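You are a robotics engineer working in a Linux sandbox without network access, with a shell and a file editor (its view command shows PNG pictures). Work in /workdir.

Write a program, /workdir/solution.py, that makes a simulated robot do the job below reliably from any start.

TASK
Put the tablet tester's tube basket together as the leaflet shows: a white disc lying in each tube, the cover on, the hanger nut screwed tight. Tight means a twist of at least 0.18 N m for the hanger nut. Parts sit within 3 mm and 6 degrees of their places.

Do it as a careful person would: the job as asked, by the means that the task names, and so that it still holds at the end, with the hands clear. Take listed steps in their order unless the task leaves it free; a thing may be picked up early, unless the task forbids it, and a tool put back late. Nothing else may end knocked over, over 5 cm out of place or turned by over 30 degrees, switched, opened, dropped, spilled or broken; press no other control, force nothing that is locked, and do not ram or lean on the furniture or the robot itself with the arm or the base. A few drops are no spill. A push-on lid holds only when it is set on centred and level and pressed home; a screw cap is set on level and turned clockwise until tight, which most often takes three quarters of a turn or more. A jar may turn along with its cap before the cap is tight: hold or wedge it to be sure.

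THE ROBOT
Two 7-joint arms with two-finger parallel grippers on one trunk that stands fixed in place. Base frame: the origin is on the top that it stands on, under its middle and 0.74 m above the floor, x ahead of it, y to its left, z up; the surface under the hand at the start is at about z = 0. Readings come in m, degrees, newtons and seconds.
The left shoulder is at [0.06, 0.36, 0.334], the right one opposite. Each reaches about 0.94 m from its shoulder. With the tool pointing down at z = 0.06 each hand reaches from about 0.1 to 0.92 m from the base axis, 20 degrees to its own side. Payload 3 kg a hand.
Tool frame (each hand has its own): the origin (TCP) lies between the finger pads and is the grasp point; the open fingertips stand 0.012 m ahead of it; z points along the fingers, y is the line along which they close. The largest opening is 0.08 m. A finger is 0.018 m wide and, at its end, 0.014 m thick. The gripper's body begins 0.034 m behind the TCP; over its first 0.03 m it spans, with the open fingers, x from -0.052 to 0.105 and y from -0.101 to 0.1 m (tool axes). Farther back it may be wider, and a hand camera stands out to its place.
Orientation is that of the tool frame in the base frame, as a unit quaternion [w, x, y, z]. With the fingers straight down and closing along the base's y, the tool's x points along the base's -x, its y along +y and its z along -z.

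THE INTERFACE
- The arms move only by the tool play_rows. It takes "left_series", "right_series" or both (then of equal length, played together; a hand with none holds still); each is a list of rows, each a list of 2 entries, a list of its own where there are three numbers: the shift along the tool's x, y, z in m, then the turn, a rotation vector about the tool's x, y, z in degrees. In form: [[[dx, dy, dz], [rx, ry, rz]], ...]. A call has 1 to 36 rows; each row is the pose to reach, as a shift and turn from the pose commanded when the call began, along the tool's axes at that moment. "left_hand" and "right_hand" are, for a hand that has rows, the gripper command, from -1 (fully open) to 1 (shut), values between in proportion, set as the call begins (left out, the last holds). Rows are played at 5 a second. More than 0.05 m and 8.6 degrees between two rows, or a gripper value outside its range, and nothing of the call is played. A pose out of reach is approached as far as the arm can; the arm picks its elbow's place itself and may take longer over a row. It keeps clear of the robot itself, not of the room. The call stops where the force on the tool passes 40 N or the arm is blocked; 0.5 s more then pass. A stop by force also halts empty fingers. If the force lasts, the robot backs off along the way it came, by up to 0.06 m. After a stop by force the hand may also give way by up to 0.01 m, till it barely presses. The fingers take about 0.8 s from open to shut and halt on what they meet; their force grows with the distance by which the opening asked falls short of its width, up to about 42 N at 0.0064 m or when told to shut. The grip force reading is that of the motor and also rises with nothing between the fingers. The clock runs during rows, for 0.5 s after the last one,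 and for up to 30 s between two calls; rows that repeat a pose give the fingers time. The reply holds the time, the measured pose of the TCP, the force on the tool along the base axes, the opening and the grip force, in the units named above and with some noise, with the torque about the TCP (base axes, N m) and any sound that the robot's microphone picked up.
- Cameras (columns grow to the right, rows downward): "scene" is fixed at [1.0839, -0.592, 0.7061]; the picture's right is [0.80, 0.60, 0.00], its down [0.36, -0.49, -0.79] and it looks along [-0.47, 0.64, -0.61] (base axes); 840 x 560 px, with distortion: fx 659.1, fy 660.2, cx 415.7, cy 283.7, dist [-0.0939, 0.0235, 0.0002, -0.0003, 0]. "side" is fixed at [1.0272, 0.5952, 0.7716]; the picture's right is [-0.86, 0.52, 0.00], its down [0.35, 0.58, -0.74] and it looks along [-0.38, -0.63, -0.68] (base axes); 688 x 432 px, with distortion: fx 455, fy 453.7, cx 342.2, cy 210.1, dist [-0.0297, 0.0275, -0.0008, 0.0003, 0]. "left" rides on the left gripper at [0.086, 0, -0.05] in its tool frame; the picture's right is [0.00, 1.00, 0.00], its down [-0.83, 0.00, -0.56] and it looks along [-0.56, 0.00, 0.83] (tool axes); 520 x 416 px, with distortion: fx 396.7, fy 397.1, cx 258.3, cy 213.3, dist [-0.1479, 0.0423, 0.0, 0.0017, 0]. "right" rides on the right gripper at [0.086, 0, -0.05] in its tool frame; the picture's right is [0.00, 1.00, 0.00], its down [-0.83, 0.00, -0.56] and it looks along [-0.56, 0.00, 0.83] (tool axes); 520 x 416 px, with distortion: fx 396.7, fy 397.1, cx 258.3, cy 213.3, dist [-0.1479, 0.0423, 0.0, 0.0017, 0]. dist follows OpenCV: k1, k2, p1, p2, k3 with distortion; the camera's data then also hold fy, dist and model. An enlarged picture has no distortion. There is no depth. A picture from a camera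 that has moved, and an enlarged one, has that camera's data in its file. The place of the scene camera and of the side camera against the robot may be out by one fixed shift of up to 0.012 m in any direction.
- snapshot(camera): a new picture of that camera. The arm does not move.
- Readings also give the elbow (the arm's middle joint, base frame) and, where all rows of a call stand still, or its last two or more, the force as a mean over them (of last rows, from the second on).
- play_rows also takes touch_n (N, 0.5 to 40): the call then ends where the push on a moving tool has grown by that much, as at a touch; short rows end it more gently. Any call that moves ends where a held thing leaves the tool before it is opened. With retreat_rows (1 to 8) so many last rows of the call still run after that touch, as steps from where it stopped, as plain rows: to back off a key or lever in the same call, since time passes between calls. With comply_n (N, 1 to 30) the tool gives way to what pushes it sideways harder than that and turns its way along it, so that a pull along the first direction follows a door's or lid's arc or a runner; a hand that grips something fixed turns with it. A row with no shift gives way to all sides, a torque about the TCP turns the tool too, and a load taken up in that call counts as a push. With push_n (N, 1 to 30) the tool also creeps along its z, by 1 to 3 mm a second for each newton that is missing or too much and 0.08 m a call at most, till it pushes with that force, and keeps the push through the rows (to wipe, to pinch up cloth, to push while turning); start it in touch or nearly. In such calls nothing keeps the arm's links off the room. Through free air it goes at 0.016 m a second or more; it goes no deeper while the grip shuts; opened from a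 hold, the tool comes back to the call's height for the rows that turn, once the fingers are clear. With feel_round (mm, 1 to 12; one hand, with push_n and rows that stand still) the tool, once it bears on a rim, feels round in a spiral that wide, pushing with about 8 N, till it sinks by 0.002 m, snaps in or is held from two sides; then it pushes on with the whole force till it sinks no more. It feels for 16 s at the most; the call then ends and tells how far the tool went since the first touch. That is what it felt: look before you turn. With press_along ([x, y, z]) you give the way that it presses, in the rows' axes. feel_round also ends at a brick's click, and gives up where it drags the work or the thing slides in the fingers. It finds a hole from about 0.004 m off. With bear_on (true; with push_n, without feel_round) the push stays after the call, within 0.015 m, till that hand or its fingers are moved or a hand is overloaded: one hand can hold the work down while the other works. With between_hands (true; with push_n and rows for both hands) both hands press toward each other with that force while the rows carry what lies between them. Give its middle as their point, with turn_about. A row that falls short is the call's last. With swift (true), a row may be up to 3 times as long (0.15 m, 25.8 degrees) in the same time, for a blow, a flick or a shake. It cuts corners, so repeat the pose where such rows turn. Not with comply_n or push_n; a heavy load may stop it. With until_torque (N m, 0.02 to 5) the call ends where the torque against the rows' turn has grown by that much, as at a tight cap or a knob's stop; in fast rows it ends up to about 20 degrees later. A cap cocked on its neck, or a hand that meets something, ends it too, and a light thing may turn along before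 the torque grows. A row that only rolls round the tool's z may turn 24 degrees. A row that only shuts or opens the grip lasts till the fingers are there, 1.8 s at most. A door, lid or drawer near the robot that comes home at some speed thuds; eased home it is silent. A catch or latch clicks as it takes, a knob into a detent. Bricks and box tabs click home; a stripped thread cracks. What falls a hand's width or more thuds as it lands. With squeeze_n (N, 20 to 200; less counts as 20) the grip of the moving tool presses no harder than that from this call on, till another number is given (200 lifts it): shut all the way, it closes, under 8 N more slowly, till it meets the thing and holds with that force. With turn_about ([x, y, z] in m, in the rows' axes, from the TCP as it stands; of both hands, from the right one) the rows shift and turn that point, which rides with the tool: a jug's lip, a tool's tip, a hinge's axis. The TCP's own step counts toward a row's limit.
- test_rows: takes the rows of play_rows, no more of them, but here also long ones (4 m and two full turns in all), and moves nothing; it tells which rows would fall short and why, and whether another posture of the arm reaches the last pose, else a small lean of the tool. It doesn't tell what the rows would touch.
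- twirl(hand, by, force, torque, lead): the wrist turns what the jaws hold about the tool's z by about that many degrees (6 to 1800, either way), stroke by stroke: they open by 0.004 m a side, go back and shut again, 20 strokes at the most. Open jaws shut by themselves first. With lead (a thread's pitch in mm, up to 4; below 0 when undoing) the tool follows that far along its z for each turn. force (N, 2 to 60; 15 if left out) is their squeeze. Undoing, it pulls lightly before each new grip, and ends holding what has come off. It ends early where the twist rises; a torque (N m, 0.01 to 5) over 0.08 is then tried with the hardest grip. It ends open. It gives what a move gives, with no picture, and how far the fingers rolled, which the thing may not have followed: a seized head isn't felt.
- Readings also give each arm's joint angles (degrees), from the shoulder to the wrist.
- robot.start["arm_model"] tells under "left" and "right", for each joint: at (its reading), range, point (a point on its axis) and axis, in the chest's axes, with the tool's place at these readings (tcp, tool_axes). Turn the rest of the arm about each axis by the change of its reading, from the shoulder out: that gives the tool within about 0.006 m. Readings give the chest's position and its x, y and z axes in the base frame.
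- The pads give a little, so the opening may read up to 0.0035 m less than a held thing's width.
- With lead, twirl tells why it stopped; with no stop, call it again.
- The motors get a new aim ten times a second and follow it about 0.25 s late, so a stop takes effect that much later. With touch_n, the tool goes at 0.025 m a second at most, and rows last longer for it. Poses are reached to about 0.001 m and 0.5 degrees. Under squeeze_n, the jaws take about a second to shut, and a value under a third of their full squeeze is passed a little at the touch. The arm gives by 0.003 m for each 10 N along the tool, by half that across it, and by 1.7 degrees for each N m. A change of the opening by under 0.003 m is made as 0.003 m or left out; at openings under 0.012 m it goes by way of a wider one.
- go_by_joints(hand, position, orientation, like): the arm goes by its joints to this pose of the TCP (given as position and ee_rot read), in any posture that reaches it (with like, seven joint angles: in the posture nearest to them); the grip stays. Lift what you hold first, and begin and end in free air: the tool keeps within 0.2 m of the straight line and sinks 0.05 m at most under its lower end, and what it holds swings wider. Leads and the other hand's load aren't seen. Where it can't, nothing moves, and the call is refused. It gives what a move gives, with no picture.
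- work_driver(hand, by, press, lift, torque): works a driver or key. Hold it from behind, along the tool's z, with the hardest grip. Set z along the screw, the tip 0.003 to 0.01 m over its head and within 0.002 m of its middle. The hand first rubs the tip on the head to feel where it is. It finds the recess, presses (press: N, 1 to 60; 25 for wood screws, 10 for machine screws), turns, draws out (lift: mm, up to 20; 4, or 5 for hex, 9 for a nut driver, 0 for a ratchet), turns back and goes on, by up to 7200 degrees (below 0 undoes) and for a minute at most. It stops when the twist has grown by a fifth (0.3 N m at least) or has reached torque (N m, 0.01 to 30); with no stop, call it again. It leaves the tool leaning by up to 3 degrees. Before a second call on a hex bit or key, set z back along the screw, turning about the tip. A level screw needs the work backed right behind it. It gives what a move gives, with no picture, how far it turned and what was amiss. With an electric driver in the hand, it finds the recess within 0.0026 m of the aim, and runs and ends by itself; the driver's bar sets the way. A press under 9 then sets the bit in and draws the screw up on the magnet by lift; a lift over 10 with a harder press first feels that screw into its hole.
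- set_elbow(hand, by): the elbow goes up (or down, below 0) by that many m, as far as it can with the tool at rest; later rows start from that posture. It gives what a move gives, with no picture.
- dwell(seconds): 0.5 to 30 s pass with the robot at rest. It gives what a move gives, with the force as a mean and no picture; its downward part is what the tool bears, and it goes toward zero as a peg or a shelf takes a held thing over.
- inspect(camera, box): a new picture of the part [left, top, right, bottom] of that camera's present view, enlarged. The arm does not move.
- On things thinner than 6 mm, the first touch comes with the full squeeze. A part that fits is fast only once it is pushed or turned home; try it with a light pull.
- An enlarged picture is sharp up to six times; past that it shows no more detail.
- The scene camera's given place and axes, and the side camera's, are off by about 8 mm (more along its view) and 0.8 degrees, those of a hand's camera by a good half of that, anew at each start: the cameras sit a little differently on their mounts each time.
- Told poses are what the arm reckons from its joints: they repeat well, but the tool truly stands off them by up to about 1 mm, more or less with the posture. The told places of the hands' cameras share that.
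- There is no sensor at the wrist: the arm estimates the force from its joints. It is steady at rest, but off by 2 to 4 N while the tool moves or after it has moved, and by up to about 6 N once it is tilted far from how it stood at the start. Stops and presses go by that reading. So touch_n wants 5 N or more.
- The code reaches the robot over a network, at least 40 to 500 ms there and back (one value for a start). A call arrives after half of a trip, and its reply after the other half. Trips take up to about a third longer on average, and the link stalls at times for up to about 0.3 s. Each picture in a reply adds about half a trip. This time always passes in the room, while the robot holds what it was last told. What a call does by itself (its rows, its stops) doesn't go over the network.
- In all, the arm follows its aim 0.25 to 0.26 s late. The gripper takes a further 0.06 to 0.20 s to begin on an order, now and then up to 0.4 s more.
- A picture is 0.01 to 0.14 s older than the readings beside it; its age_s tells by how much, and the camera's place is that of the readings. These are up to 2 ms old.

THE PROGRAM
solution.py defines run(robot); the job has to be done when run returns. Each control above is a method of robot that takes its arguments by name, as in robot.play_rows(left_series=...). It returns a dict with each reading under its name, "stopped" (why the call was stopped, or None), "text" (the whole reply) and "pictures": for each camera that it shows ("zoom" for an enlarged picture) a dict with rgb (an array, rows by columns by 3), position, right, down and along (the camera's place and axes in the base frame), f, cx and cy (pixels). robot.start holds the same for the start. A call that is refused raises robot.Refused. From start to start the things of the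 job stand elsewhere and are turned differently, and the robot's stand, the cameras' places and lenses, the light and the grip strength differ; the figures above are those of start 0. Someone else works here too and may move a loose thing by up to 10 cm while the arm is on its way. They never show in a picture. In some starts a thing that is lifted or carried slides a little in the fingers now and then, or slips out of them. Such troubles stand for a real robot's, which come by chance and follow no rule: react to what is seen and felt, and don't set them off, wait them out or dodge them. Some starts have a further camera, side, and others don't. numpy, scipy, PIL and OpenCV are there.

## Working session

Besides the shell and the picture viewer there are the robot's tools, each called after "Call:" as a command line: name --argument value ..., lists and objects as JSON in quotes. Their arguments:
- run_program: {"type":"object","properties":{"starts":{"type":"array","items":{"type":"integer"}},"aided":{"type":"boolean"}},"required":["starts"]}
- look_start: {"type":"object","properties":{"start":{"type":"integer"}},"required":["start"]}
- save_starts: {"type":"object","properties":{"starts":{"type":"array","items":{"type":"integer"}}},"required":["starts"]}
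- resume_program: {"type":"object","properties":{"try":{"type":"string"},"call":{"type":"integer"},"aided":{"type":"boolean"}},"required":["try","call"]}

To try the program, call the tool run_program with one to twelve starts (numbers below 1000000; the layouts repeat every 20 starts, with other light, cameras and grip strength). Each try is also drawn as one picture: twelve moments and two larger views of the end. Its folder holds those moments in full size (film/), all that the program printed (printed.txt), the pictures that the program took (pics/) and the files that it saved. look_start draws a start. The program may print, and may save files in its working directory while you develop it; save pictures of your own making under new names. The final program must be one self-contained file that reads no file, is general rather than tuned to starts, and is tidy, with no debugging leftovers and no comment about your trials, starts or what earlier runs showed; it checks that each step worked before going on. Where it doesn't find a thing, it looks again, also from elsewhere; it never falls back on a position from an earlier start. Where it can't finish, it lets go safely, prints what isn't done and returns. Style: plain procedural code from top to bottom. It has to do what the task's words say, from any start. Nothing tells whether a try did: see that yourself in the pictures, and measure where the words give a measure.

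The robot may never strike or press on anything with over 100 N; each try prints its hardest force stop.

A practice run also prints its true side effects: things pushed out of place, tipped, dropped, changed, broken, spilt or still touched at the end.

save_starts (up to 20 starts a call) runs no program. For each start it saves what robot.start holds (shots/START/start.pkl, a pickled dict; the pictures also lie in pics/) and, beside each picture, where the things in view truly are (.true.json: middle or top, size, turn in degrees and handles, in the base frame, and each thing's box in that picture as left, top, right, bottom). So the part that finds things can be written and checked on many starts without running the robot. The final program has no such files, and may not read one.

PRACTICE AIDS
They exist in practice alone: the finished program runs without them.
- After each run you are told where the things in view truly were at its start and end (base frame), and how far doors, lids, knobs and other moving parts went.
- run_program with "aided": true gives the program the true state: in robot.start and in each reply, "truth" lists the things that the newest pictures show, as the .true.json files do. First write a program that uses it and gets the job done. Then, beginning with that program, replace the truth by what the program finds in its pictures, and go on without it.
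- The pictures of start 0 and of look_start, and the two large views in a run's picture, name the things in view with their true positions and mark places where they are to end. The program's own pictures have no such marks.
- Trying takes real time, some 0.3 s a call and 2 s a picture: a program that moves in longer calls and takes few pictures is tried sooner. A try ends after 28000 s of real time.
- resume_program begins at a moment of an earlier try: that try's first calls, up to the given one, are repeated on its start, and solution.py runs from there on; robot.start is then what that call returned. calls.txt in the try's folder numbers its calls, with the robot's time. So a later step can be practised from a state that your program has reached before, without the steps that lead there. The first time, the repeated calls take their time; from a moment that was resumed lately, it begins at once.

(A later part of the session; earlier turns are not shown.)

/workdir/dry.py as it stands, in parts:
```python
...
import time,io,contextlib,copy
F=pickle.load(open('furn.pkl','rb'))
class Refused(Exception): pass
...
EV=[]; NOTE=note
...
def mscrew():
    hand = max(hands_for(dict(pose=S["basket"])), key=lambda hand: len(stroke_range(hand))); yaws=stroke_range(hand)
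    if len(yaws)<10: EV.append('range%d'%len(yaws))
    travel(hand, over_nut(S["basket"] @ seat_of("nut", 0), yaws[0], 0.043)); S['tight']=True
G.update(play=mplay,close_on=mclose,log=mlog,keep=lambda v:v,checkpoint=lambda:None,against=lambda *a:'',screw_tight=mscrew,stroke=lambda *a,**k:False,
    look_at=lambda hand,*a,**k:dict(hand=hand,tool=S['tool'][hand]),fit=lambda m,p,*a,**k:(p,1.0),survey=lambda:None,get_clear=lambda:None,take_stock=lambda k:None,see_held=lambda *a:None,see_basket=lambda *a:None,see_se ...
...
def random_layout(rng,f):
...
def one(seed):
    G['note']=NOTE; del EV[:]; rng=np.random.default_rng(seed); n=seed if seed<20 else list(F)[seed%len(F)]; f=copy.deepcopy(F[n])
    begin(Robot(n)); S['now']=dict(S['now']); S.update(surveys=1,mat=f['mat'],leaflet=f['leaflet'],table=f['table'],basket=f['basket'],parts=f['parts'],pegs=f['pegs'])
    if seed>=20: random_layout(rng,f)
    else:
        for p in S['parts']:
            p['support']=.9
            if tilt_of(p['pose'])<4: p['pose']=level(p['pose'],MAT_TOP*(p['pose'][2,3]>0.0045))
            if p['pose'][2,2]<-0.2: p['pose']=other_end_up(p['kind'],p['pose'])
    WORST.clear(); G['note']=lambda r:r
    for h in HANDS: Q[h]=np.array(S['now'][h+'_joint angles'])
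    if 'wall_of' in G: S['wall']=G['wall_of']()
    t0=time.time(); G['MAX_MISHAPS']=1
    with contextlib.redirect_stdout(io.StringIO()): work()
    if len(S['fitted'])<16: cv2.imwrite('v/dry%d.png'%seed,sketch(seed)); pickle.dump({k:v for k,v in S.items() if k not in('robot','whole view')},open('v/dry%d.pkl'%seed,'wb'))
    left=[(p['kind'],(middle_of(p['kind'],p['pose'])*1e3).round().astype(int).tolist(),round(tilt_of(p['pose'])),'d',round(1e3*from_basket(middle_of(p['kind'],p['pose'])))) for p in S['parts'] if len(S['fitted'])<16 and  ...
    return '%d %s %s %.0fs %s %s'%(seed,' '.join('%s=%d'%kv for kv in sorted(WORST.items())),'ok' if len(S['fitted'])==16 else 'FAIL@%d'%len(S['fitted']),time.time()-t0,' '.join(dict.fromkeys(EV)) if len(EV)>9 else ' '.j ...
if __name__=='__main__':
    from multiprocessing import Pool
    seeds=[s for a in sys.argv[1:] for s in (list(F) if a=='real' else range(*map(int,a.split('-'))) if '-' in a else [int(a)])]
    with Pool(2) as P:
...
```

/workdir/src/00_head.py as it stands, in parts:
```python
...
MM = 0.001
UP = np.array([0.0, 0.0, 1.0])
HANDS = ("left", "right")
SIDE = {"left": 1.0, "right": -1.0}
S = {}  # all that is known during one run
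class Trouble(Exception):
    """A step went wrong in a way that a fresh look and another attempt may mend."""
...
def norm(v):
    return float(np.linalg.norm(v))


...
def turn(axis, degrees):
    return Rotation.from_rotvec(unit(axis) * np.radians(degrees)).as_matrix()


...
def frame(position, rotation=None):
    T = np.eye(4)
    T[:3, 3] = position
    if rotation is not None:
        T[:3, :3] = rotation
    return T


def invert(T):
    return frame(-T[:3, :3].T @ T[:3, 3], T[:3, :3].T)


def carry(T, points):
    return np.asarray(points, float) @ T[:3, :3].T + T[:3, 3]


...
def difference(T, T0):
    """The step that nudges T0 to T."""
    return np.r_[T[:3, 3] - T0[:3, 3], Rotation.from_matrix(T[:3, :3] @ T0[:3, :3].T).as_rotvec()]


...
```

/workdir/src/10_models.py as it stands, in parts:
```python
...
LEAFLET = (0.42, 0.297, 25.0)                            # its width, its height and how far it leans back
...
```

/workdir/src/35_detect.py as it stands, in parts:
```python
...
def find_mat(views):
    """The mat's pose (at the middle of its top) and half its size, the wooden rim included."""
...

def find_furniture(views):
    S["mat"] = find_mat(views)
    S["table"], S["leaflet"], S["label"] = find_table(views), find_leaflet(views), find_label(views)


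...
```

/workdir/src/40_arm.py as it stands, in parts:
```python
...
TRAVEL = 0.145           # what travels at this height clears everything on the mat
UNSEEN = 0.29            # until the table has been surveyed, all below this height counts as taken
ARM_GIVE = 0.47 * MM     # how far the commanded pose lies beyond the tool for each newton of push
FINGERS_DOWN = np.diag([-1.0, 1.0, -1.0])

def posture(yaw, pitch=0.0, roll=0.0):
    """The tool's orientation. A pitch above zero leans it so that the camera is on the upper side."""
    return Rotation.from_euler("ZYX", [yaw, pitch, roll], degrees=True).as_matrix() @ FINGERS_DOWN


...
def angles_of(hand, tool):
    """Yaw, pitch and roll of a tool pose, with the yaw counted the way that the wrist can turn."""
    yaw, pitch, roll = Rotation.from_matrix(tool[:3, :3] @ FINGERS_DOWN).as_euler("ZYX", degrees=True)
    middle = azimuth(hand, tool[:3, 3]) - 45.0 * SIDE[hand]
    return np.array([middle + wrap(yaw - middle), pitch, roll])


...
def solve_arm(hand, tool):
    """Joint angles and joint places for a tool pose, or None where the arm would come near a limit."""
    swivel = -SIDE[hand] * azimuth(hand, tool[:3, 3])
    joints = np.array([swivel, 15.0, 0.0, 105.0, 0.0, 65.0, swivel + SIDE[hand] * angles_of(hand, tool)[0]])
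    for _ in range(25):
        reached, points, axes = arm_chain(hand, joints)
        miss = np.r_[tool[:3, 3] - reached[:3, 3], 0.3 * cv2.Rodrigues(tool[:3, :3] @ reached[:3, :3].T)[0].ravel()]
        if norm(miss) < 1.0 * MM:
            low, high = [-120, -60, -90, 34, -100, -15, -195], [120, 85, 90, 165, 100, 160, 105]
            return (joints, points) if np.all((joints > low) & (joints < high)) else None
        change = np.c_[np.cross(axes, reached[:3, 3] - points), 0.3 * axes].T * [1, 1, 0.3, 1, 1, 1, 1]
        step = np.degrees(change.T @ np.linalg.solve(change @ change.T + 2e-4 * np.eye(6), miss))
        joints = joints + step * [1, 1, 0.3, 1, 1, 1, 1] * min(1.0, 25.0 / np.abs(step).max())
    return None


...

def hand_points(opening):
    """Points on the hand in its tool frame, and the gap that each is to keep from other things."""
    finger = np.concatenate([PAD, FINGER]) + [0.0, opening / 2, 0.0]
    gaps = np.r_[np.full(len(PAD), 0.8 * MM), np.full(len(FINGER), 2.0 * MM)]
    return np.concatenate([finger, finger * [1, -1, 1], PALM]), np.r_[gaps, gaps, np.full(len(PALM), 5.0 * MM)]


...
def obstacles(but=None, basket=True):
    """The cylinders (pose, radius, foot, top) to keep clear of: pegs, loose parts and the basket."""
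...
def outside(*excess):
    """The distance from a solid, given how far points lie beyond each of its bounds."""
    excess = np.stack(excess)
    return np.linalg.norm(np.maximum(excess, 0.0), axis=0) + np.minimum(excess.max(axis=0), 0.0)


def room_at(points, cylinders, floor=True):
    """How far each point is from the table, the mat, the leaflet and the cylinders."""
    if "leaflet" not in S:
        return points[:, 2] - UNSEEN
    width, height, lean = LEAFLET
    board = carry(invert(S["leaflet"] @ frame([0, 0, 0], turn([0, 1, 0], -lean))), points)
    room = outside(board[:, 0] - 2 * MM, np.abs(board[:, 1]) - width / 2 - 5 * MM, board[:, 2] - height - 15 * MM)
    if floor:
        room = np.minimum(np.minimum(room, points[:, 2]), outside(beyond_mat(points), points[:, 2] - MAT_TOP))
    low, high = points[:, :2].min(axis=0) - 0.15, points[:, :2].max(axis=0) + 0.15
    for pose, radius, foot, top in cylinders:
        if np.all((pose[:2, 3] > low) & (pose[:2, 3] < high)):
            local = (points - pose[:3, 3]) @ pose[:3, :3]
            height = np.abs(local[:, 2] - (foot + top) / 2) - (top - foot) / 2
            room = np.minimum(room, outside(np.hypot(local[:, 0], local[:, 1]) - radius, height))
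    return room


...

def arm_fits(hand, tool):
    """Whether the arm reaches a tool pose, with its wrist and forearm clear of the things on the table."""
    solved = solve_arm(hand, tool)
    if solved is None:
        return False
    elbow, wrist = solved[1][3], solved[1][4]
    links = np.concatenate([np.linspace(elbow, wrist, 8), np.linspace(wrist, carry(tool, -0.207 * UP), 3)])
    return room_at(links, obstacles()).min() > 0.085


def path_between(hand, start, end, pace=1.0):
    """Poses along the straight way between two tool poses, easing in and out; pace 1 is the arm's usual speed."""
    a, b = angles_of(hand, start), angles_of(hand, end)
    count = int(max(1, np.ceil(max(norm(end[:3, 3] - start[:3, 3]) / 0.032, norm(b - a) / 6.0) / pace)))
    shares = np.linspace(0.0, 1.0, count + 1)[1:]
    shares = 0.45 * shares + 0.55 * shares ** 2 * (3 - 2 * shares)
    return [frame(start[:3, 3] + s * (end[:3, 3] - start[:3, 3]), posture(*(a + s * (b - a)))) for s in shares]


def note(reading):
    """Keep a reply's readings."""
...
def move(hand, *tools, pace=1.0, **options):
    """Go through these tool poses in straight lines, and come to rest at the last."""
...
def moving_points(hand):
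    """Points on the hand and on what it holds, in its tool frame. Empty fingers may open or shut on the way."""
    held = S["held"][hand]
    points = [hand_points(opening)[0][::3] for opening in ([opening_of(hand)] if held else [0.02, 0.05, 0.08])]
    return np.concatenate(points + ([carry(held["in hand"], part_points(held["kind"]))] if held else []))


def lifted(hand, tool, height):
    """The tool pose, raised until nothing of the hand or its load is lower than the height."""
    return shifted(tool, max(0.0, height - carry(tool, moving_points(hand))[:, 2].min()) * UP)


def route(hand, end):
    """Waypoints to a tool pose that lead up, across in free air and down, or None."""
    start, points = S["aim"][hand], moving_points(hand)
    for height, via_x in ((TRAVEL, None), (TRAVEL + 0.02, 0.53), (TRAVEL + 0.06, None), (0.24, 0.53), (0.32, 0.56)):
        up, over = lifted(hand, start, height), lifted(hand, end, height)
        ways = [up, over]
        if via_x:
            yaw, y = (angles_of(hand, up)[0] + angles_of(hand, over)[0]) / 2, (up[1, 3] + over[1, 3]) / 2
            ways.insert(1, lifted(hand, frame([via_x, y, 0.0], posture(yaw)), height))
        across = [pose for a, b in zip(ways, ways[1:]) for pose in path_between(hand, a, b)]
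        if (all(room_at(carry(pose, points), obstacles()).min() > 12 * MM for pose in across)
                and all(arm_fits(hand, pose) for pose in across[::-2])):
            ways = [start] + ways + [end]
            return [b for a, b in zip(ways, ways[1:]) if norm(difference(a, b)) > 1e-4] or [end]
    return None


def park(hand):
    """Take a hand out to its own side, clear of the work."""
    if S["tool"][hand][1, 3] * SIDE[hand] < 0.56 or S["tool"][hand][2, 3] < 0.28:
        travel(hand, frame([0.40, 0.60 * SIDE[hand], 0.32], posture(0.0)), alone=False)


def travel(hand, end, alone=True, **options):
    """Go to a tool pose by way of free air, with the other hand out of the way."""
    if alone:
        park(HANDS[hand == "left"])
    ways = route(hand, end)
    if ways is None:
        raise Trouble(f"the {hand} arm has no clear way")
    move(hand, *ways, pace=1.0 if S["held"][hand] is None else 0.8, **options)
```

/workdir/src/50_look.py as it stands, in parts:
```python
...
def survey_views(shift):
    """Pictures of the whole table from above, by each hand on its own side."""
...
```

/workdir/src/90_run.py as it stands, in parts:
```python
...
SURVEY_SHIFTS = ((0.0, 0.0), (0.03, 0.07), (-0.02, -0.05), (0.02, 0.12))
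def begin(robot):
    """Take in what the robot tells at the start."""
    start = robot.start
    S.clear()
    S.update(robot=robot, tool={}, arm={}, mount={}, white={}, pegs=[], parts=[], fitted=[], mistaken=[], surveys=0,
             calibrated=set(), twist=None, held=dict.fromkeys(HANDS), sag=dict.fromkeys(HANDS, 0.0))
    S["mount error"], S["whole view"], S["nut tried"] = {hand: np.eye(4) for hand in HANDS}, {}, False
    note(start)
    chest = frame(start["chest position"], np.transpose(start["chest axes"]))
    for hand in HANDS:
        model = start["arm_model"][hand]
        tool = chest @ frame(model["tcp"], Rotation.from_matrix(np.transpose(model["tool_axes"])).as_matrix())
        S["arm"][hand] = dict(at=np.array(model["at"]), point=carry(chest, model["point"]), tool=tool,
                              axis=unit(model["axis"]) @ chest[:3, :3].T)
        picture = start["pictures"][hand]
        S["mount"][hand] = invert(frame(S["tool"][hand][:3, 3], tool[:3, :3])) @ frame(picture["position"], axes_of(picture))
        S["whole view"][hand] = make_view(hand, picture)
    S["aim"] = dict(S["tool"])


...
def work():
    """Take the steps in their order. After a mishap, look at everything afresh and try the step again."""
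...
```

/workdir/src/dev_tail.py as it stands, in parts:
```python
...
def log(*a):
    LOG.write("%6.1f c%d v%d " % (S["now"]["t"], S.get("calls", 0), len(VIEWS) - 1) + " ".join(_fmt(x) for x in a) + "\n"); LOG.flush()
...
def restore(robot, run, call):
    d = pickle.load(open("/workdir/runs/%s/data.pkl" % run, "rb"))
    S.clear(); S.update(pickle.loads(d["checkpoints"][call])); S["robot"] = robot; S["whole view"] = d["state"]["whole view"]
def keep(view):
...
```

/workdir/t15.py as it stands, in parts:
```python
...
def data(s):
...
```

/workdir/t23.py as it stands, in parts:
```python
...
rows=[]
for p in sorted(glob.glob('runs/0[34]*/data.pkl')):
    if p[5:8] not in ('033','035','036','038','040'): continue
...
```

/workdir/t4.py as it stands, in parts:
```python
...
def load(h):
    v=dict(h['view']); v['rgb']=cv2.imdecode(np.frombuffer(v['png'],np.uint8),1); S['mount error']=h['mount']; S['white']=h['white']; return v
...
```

```bash
cd /workdir && kill -- -$(cat /tmp/bash_jobs.1000/23ecf3dabbae/pid); sed -i "s/; S\['tight'\]=True/\n    for y in (yaws[0],yaws[-1],yaws[0]): move(hand, over_nut(S['basket'] @ seat_of('nut', 0), y, 0.0))\n    return 1.0/" dry.py && time timeout 500 python3 dry.py 0-20
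```

```text
0 leaf=5 limit=9 q3=-46 swivel=-27 wall=-10 ok 25s tu di 
1 leaf=22 limit=-6 q3=-166 swivel=-38 wall=-36 ok 36s nu~ tu tu nu 
2 leaf=47 limit=13 q3=-128 swivel=-58 wall=-55 ok 27s nu tu di 
3 leaf=68 limit=25 q3=-36 swivel=-24 wall=-10 FAIL@1 20s nu~ nu !no hand can get at the disc [('plate', [640, 109, 19], 0, 'd', 138)]
4 leaf=-3 limit=-12 q3=-176 swivel=-41 wall=-28 ok 36s nu tu tu 
5 leaf=20 limit=11 q3=-124 swivel=-48 wall=-28 ok 24s nu 
6 leaf=32 limit=8 q3=-155 swivel=-37 wall=-50 ok 35s nu~ tu di nu 
7 leaf=6 limit=-52 q3=-211 swivel=-45 wall=-32 ok 35s nu~ di di nu 
8 leaf=26 limit=-8 q3=-156 swivel=-49 wall=-10 ok 30s nu di tu multiprocessing.pool.RemoteTraceback: 
"""
Traceback (most recent call last):
  File "/workdir/dry.py", line 103, in one
    G['note']=NOTE; del EV[:]; rng=np.random.default_rng(seed); n=seed if seed<20 else list(F)[seed%len(F)]; f=copy.deepcopy(F[n])
                                                                                                                             ~^^^
KeyError: 9
"""

The above exception was the direct cause of the following exception:

Traceback (most recent call last):
  File "/workdir/dry.py", line 123, in <module>
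    for r in P.imap(one,seeds,1): print(r[:220],flush=True)
             ~~~~~~^^^^^^^^^^^^^
KeyError: 9

real	2m25.963s
user	4m46.858s
sys	0m0.185s
```

```bash
cd /workdir && python3 - <<'EOF'
p='src/40_arm.py'
s=open(p).read()
s=s.replace('''    """Joint angles and joint places for a tool pose, or None where the arm would come near a limit."""''',
'''    """The joints' places and axes for a tool pose, with the elbow up; or None where the arm would come near a limit."""''')
s=s.replace('''            return (joints, points) if np.all''','''            return (points, axes) if np.all''')
s=s.replace('''

def hand_points(opening):''','''
# Balls that take in the forearm, which bulges inwards: how far each is behind the wrist and aside, and its radius.
FOREARM = np.array([(384, 0, 110), (300, 0, 60), (240, 0, 60), (180, 40, 55), (120, 75, 45), (60, 80, 45), (0, 75, 58),
                    (0, 0, 58)]) * MM


def hand_points(opening):''',1)
old=s[s.index('def room_at('):s.index('    if floor:')]
new='''def room_at(points, cylinders, floor=True):
    """How far each point is from the wall, the table, the mat, the leaflet and the cylinders."""
    room = outside(points[:, 0] - WALL_END, points[:, 1] - S["wall"])
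    if "leaflet" not in S:
        return np.minimum(room, points[:, 2] - UNSEEN)
    width, height, lean = LEAFLET
    x, y, z = carry(invert(S["leaflet"] @ frame([0, 0, 0], turn([0, 1, 0], -lean))), points).T
    room = np.minimum(room, outside(x - 2 * MM, np.abs(y) - width / 2 - 5 * MM, z - height - 15 * MM))
'''
s=s.replace(old,new)
old=s[s.index('def arm_fits('):s.index('def path_between')]
new='''def arm_fits(hand, tool):
    """Whether the arm reaches a tool pose, with its wrist and forearm clear of everything."""
    solved = solve_arm(hand, tool)
    if solved is None:
        return False
    points, axes = solved
    balls = np.r_[points[4] + SIDE[hand] * FOREARM[:, :2] @ [axes[4], -axes[5]], [carry(tool, -0.207 * UP)]]
    return (room_at(balls, obstacles()) - np.r_[FOREARM[:, 2], 55 * MM]).min() > ARM_GAP


'''
s=s.replace(old,new)
s=s.replace('''FINGERS_DOWN = np.diag''','''ARM_GAP = 10 * MM        # that the arm's links keep from other things
FINGERS_DOWN = np.diag''',1)
old=s[s.index('def route('):]
new='''def route(hand, end):
    """Waypoints that lead up and across in free air, to over a tool pose; or None."""
    start, points = S["aim"][hand], moving_points(hand)
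    for height, via_x in ((TRAVEL, None), (TRAVEL + 0.02, 0.53), (TRAVEL + 0.06, None), (0.24, 0.53), (0.32, 0.56)):
        up, over = lifted(hand, start, height), lifted(hand, end, height)
        ways = [up, over]
        if via_x:
            yaw, y = (angles_of(hand, up)[0] + angles_of(hand, over)[0]) / 2, (up[1, 3] + over[1, 3]) / 2
            ways.insert(1, lifted(hand, frame([via_x, y, 0.0], posture(yaw)), height))
        across = [pose for a, b in zip(ways, ways[1:]) for pose in path_between(hand, a, b)]
        if (all(room_at(carry(pose, points), obstacles()).min() > 12 * MM for pose in across)
                and all(arm_fits(hand, pose) for pose in across[::-2])):
            return [b for a, b in zip([start] + ways, ways) if norm(difference(a, b)) > 1e-4] or [over]
    return None


def raise_elbow(hand):
    """The elbow wanders sideways as the arm moves about, but all the room is reckoned for an elbow that is up."""
    solved = solve_arm(hand, S["tool"][hand])
    if solved and norm(solved[0][3] - S["now"][hand + "_elbow"]) > 0.04:
        note(S["robot"].set_elbow(hand=hand, by=0.3))
        log("elbow", hand, norm(solved[0][3] - S["now"][hand + "_elbow"]) * 1e3, S["now"][hand + "_joint angles"])  # dev


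def park(hand):
    """Take a hand out to its own side, clear of the work."""
    place = np.array([0.46, max(0.60 * SIDE[hand], S["wall"] + 0.09), 0.32])
    if (place[1] - S["tool"][hand][1, 3]) * SIDE[hand] > 0.04 or S["tool"][hand][2, 3] < 0.28:
        travel(hand, frame(place, posture(0.0)), alone=False)


def travel(hand, end, alone=True, **options):
    """Go to a tool pose by way of free air, with the other hand out of the way."""
    if alone:
        park(HANDS[hand == "left"])
    ways, pace = route(hand, end), 1.0 if S["held"][hand] is None else 0.8
    if ways is None:
        raise Trouble(f"the {hand} arm has no clear way")
    move(hand, *ways, pace=pace, **options)
    raise_elbow(hand)
    if norm(difference(ways[-1], end)) > 1e-4:
        move(hand, end, pace=pace)
'''
s=s.replace(old,new)
open(p,'w').write(s)
p='src/10_models.py'
s=open(p).read()
print(s[:900])
EOF
```

```text
# ---------------------------------------------------------------- the parts

MAT_TOP = 9.0 * MM
LEAFLET = (0.42, 0.297, 25.0)                            # its width, its height and how far it leans back
RING = 31.0 * MM * heading(60.0 * np.arange(6))          # the tubes' places round the post
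RODS = 41.0 * MM * heading(90.0 + 120.0 * np.arange(3))
AXIS = np.zeros((1, 3))
SCATTER = np.r_[AXIS, 5 * MM * heading(60.0 * np.arange(6)), 10 * MM * heading(30.0 * np.arange(12))]
HOLES = np.r_[AXIS, 6.0 * MM * heading(90.0 * np.arange(4))]  # through a disc
ROUNDING = 1.2 * MM                                      # the radius of the nut's edges


def circles(centres, z, r, rule):
    """Circular edges, given in mm. The rule tells from where the edge shows: see edge_shows."""
    return [(c[0], c[1], z * MM, r * MM, rule) for c in centres]


def pillars(centres, z0, z1, r):
    return [(c[0], 
```

```bash
cd /workdir && python3 - <<'EOF'
p='src/10_models.py'
s=open(p).read()
s=s.replace('''RING = 31.0''','''WALL_END, WALL_GAP = 0.40, 0.235                         # a partition: the x at which it ends, its distance from the mat
RING = 31.0''',1)
open(p,'w').write(s)
p='src/35_detect.py'
s=open(p).read()
s=s.replace('''def find_furniture(views):
    S["mat"] = find_mat(views)
''','''def find_wall():
    """The y of the partition, which runs along the table's right end."""
    pose, half = S["mat"]
    return min(NEAREST_WALL, pose[1, 3] - half[1] - WALL_GAP)


def find_furniture(views):
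    S["mat"] = find_mat(views)
    S["wall"] = find_wall()
''',1)
open(p,'w').write(s)
p='src/40_arm.py'
s=open(p).read()
s=s.replace('''ARM_GIVE = 0.47''','''NEAREST_WALL = -0.56     # and so does all to the right of this y, as far ahead as the partition goes
ARM_GIVE = 0.47''',1)
open(p,'w').write(s)
p='src/90_run.py'
s=open(p).read()
s=s.replace('''calibrated=set(), twist=None,''','''wall=NEAREST_WALL, calibrated=set(), twist=None,''',1)
open(p,'w').write(s)

# recent real layouts
import pickle,glob,numpy as np
F={}
for p in sorted(glob.glob('runs/0[34]*/data.pkl')):
    if p[5:8] not in ('036','038','040'): continue
    d=pickle.load(open(p,'rb'))
    for c in sorted(d['checkpoints']):
        st=pickle.loads(d['checkpoints'][c])
        if len(st['fitted'])==1 and len(st['parts'])==15:
            F[int(p.split('start')[1].split('/')[0])]={k:st[k] for k in ('mat','leaflet','table','basket','parts','pegs','fitted')}; break
print(len(F),[(n,round(f['mat'][0][1,3]-f['mat'][1][1]-.235,3)) for n,f in sorted(F.items())])
pickle.dump(F,open('furn2.pkl','wb'))
s=open('dry.py').read()
s=s.replace("F=pickle.load(open('furn.pkl','rb'))","F=pickle.load(open('furn.pkl','rb')); F2=pickle.load(open('furn2.pkl','rb'))")
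s=s.replace("n=seed if seed<20 else list(F)[seed%len(F)]; f=copy.deepcopy(F[n])","n=seed%20 if seed in F or seed in F2 else list(F)[seed%len(F)]; f=copy.deepcopy(F2.get(seed) or F[n])")
s=s.replace("    if seed>=20: random_layout(rng,f)\n    else:","    S['wall']=find_wall()\n    if seed in F2: S['fitted']=f['fitted']\n    elif seed>=20: random_layout(rng,f)\n    else:")
s=s.replace("    if 'wall_of' in G: S['wall']=G['wall_of']()\n","")
s=s.replace("list(F) if a=='real'","sorted(F2) if a=='real'")
s=s.replace("    with contextlib.redirect_stdout(io.StringIO()): work()","    with contextlib.redirect_stdout(io.StringIO()):\n        try:\n            for sh in SURVEY_SHIFTS: survey_views(sh)\n        except Trouble as e: EV.append('!!survey '+str(e))\n        work()")
s=s.replace("G.update(play=mplay,","G.update(snapshot=lambda h:None,play=mplay,")
open('dry.py','w').write(s)
EOF
time timeout 570 python3 dry.py real
```

```text
35 [(80, np.float64(-0.634)), (81, np.float64(-0.589)), (82, np.float64(-0.538)), (83, np.float64(-0.639)), (84, np.float64(-0.587)), (85, np.float64(-0.589)), (86, np.float64(-0.543)), (87, np.float64(-0.582)), (88, np.float64(-0.643)), (89, np.float64(-0.635)), (90, np.float64(-0.637)), (91, np.float64(-0.594)), (92, np.float64(-0.588)), (93, np.float64(-0.65)), (94, np.float64(-0.639)), (95, np.float64(-0.68)), (96, np.float64(-0.586)), (97, np.float64(-0.699)), (98, np.float64(-0.579)), (99, np.float64(-0.64)), (100, np.float64(-0.634)), (101, np.float64(-0.588)), (102, np.float64(-0.539)), (103, np.float64(-0.637)), (104, np.float64(-0.585)), (105, np.float64(-0.589)), (106, np.float64(-0.543)), (107, np.float64(-0.582)), (108, np.float64(-0.643)), (109, np.float64(-0.634)), (110, np.float64(-0.638)), (111, np.float64(-0.595)), (112, np.float64(-0.589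)), (113, np.float64(-0.65)), (114, np.float64(-0.639))]
80 leaf=47 limit=11 q3=-47 sets=6 swivel=-17 wall=55 ok 31s tu di di 
81 leaf=21 limit=10 q3=-55 sets=10 swivel=-29 wall=55 ok 47s nu~ tu~ tu tu nu 
82 leaf=-8 limit=12 q3=-50 sets=7 swivel=-30 wall=-10 ok 31s nu tu di 
83 leaf=19 limit=16 q3=-40 sets=5 swivel=-17 wall=55 ok 34s nu~ di nu 
84 leaf=16 limit=14 q3=-30 sets=14 swivel=-14 wall=55 ok 38s nu tu pl tu 
85 leaf=28 limit=13 q3=-28 sets=12 swivel=-16 wall=55 ok 23s nu 
86 leaf=23 limit=10 q3=-48 sets=9 swivel=-21 wall=45 ok 33s nu~ tu di nu 
87 leaf=28 limit=15 q3=-45 sets=11 swivel=-24 wall=55 ok 34s nu~ di di nu 
88 leaf=24 limit=15 q3=-55 sets=14 swivel=-17 wall=55 ok 31s nu di tu 
89 leaf=36 limit=16 q3=-46 sets=8 swivel=-14 wall=55 FAIL@13 37s nu~ di di !no hand can get at the disc [('disc', [463, 60, 14], 0, 'd', 122)]
90 leaf=5 limit=14 q3=-32 sets=6 swivel=-19 wall=55 ok 31s nu~ nu 
91 leaf=28 limit=8 q3=-46 sets=12 swivel=-15 wall=55 FAIL@15 30s nu~ noIK noIK nu !the right arm has no clear way [('nut', [644, -198, 22], 90, 'd', 237)]
92 leaf=28 limit=13 q3=-53 sets=7 swivel=-32 wall=55 ok 27s di di 
93 leaf=28 limit=10 q3=-35 sets=11 swivel=-14 wall=55 ok 36s nu tu~ tu 
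94 leaf=9 limit=12 q3=-37 sets=9 swivel=-21 wall=55 ok 30s nu di co 
95 leaf=33 limit=11 q3=-59 sets=17 swivel=-18 wall=55 ok 37s nu~ nu tu di 
96 leaf=33 limit=9 q3=-68 sets=11 swivel=-41 wall=55 ok 56s di tu nu~ di nu 
97 leaf=16 limit=15 q3=-55 sets=29 swivel=-16 wall=59 FAIL@13 198s tu !no hand can get at the disc [('disc', [439, -20, 10], 42, 'd', 115)]
98 leaf=28 limit=9 q3=-47 sets=10 swivel=-29 wall=55 ok 38s nu~ di nu 
99 leaf=59 limit=29 q3=-37 sets=4 swivel=-23 wall=55 FAIL@1 25s nu~ nu !no hand can get at the disc [('plate', [619, 97, 18], 0, 'd', 138)]
100 leaf=46 limit=10 q3=-41 sets=7 swivel=-17 wall=55 ok 28s tu di di 
101 leaf=35 limit=10 q3=-49 sets=9 swivel=-24 wall=55 ok 36s nu~ tu tu nu 
102 leaf=-13 limit=12 q3=-53 sets=9 swivel=-32 wall=-13 ok 30s nu tu di 
103 leaf=16 limit=15 q3=-36 sets=12 swivel=-22 wall=55 ok 35s nu~ nu di 
104 leaf=12 limit=14 q3=-28 sets=5 swivel=-14 wall=55 ok 46s nu pl tu~ tu tu 
105 leaf=32 limit=17 q3=-38 sets=9 swivel=-19 wall=55 ok 25s nu 
106 leaf=23 limit=8 q3=-58 sets=10 swivel=-35 wall=44 ok 36s nu~ tu di noIK nu 
107 leaf=16 limit=14 q3=-45 sets=15 swivel=-24 wall=55 ok 37s nu~ di di nu 
real	9m30.014s
user	0m0.582s
sys	0m0.084s
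```

```bash
cd /workdir && cat > t29.py <<'EOF'
from dv import *
F2=pickle.load(open('furn2.pkl','rb'))
out=[]
for n,cam in ((102,'side'),(104,'scene'),(112,'side'),(89,'scene'),(106,'scene'),(104,'side')):
    d=pickle.load(open(f'shots/{n}/start.pkl','rb')); p=d['pictures'][cam]
    def pr(P):
        L=(P-p['position'])@np.array([p['right'],p['down'],p['along']]).T
        x,y=L[...,0]/L[...,2],L[...,1]/L[...,2]; k=p.get('dist',[0]*5); r2=x*x+y*y; f=1+k[0]*r2+k[1]*r2*r2
        return np.stack([p['f']*x*f+p['cx'],p.get('fy',p['f'])*y*f+p['cy']],-1)
    B=F2[n]['leaflet']@frame([0,0,0],turn([0,1,0],-25))
    c=pr(carry(B,[[0,-.21,0],[0,.21,0],[0,.21,.297],[0,-.21,.297]]))
    im=cv2.resize(p['rgb'][...,::-1].copy(),None,fx=2,fy=2,interpolation=cv2.INTER_CUBIC)
    cv2.polylines(im,[np.round(c*2+.5).astype(np.int32)],True,(0,0,255),1)
    m=(c.mean(0)*2).astype(int); im=cv2.copyMakeBorder(im,300,300,300,300,0)[m[1]+50:m[1]+550,m[0]+50:m[0]+550]
    out.append(im)
cv2.imwrite('v/a.png',np.vstack([np.hstack(out[:3]),np.hstack(out[3:])]))
EOF
python3 t29.py
```

```text
(no output)
```

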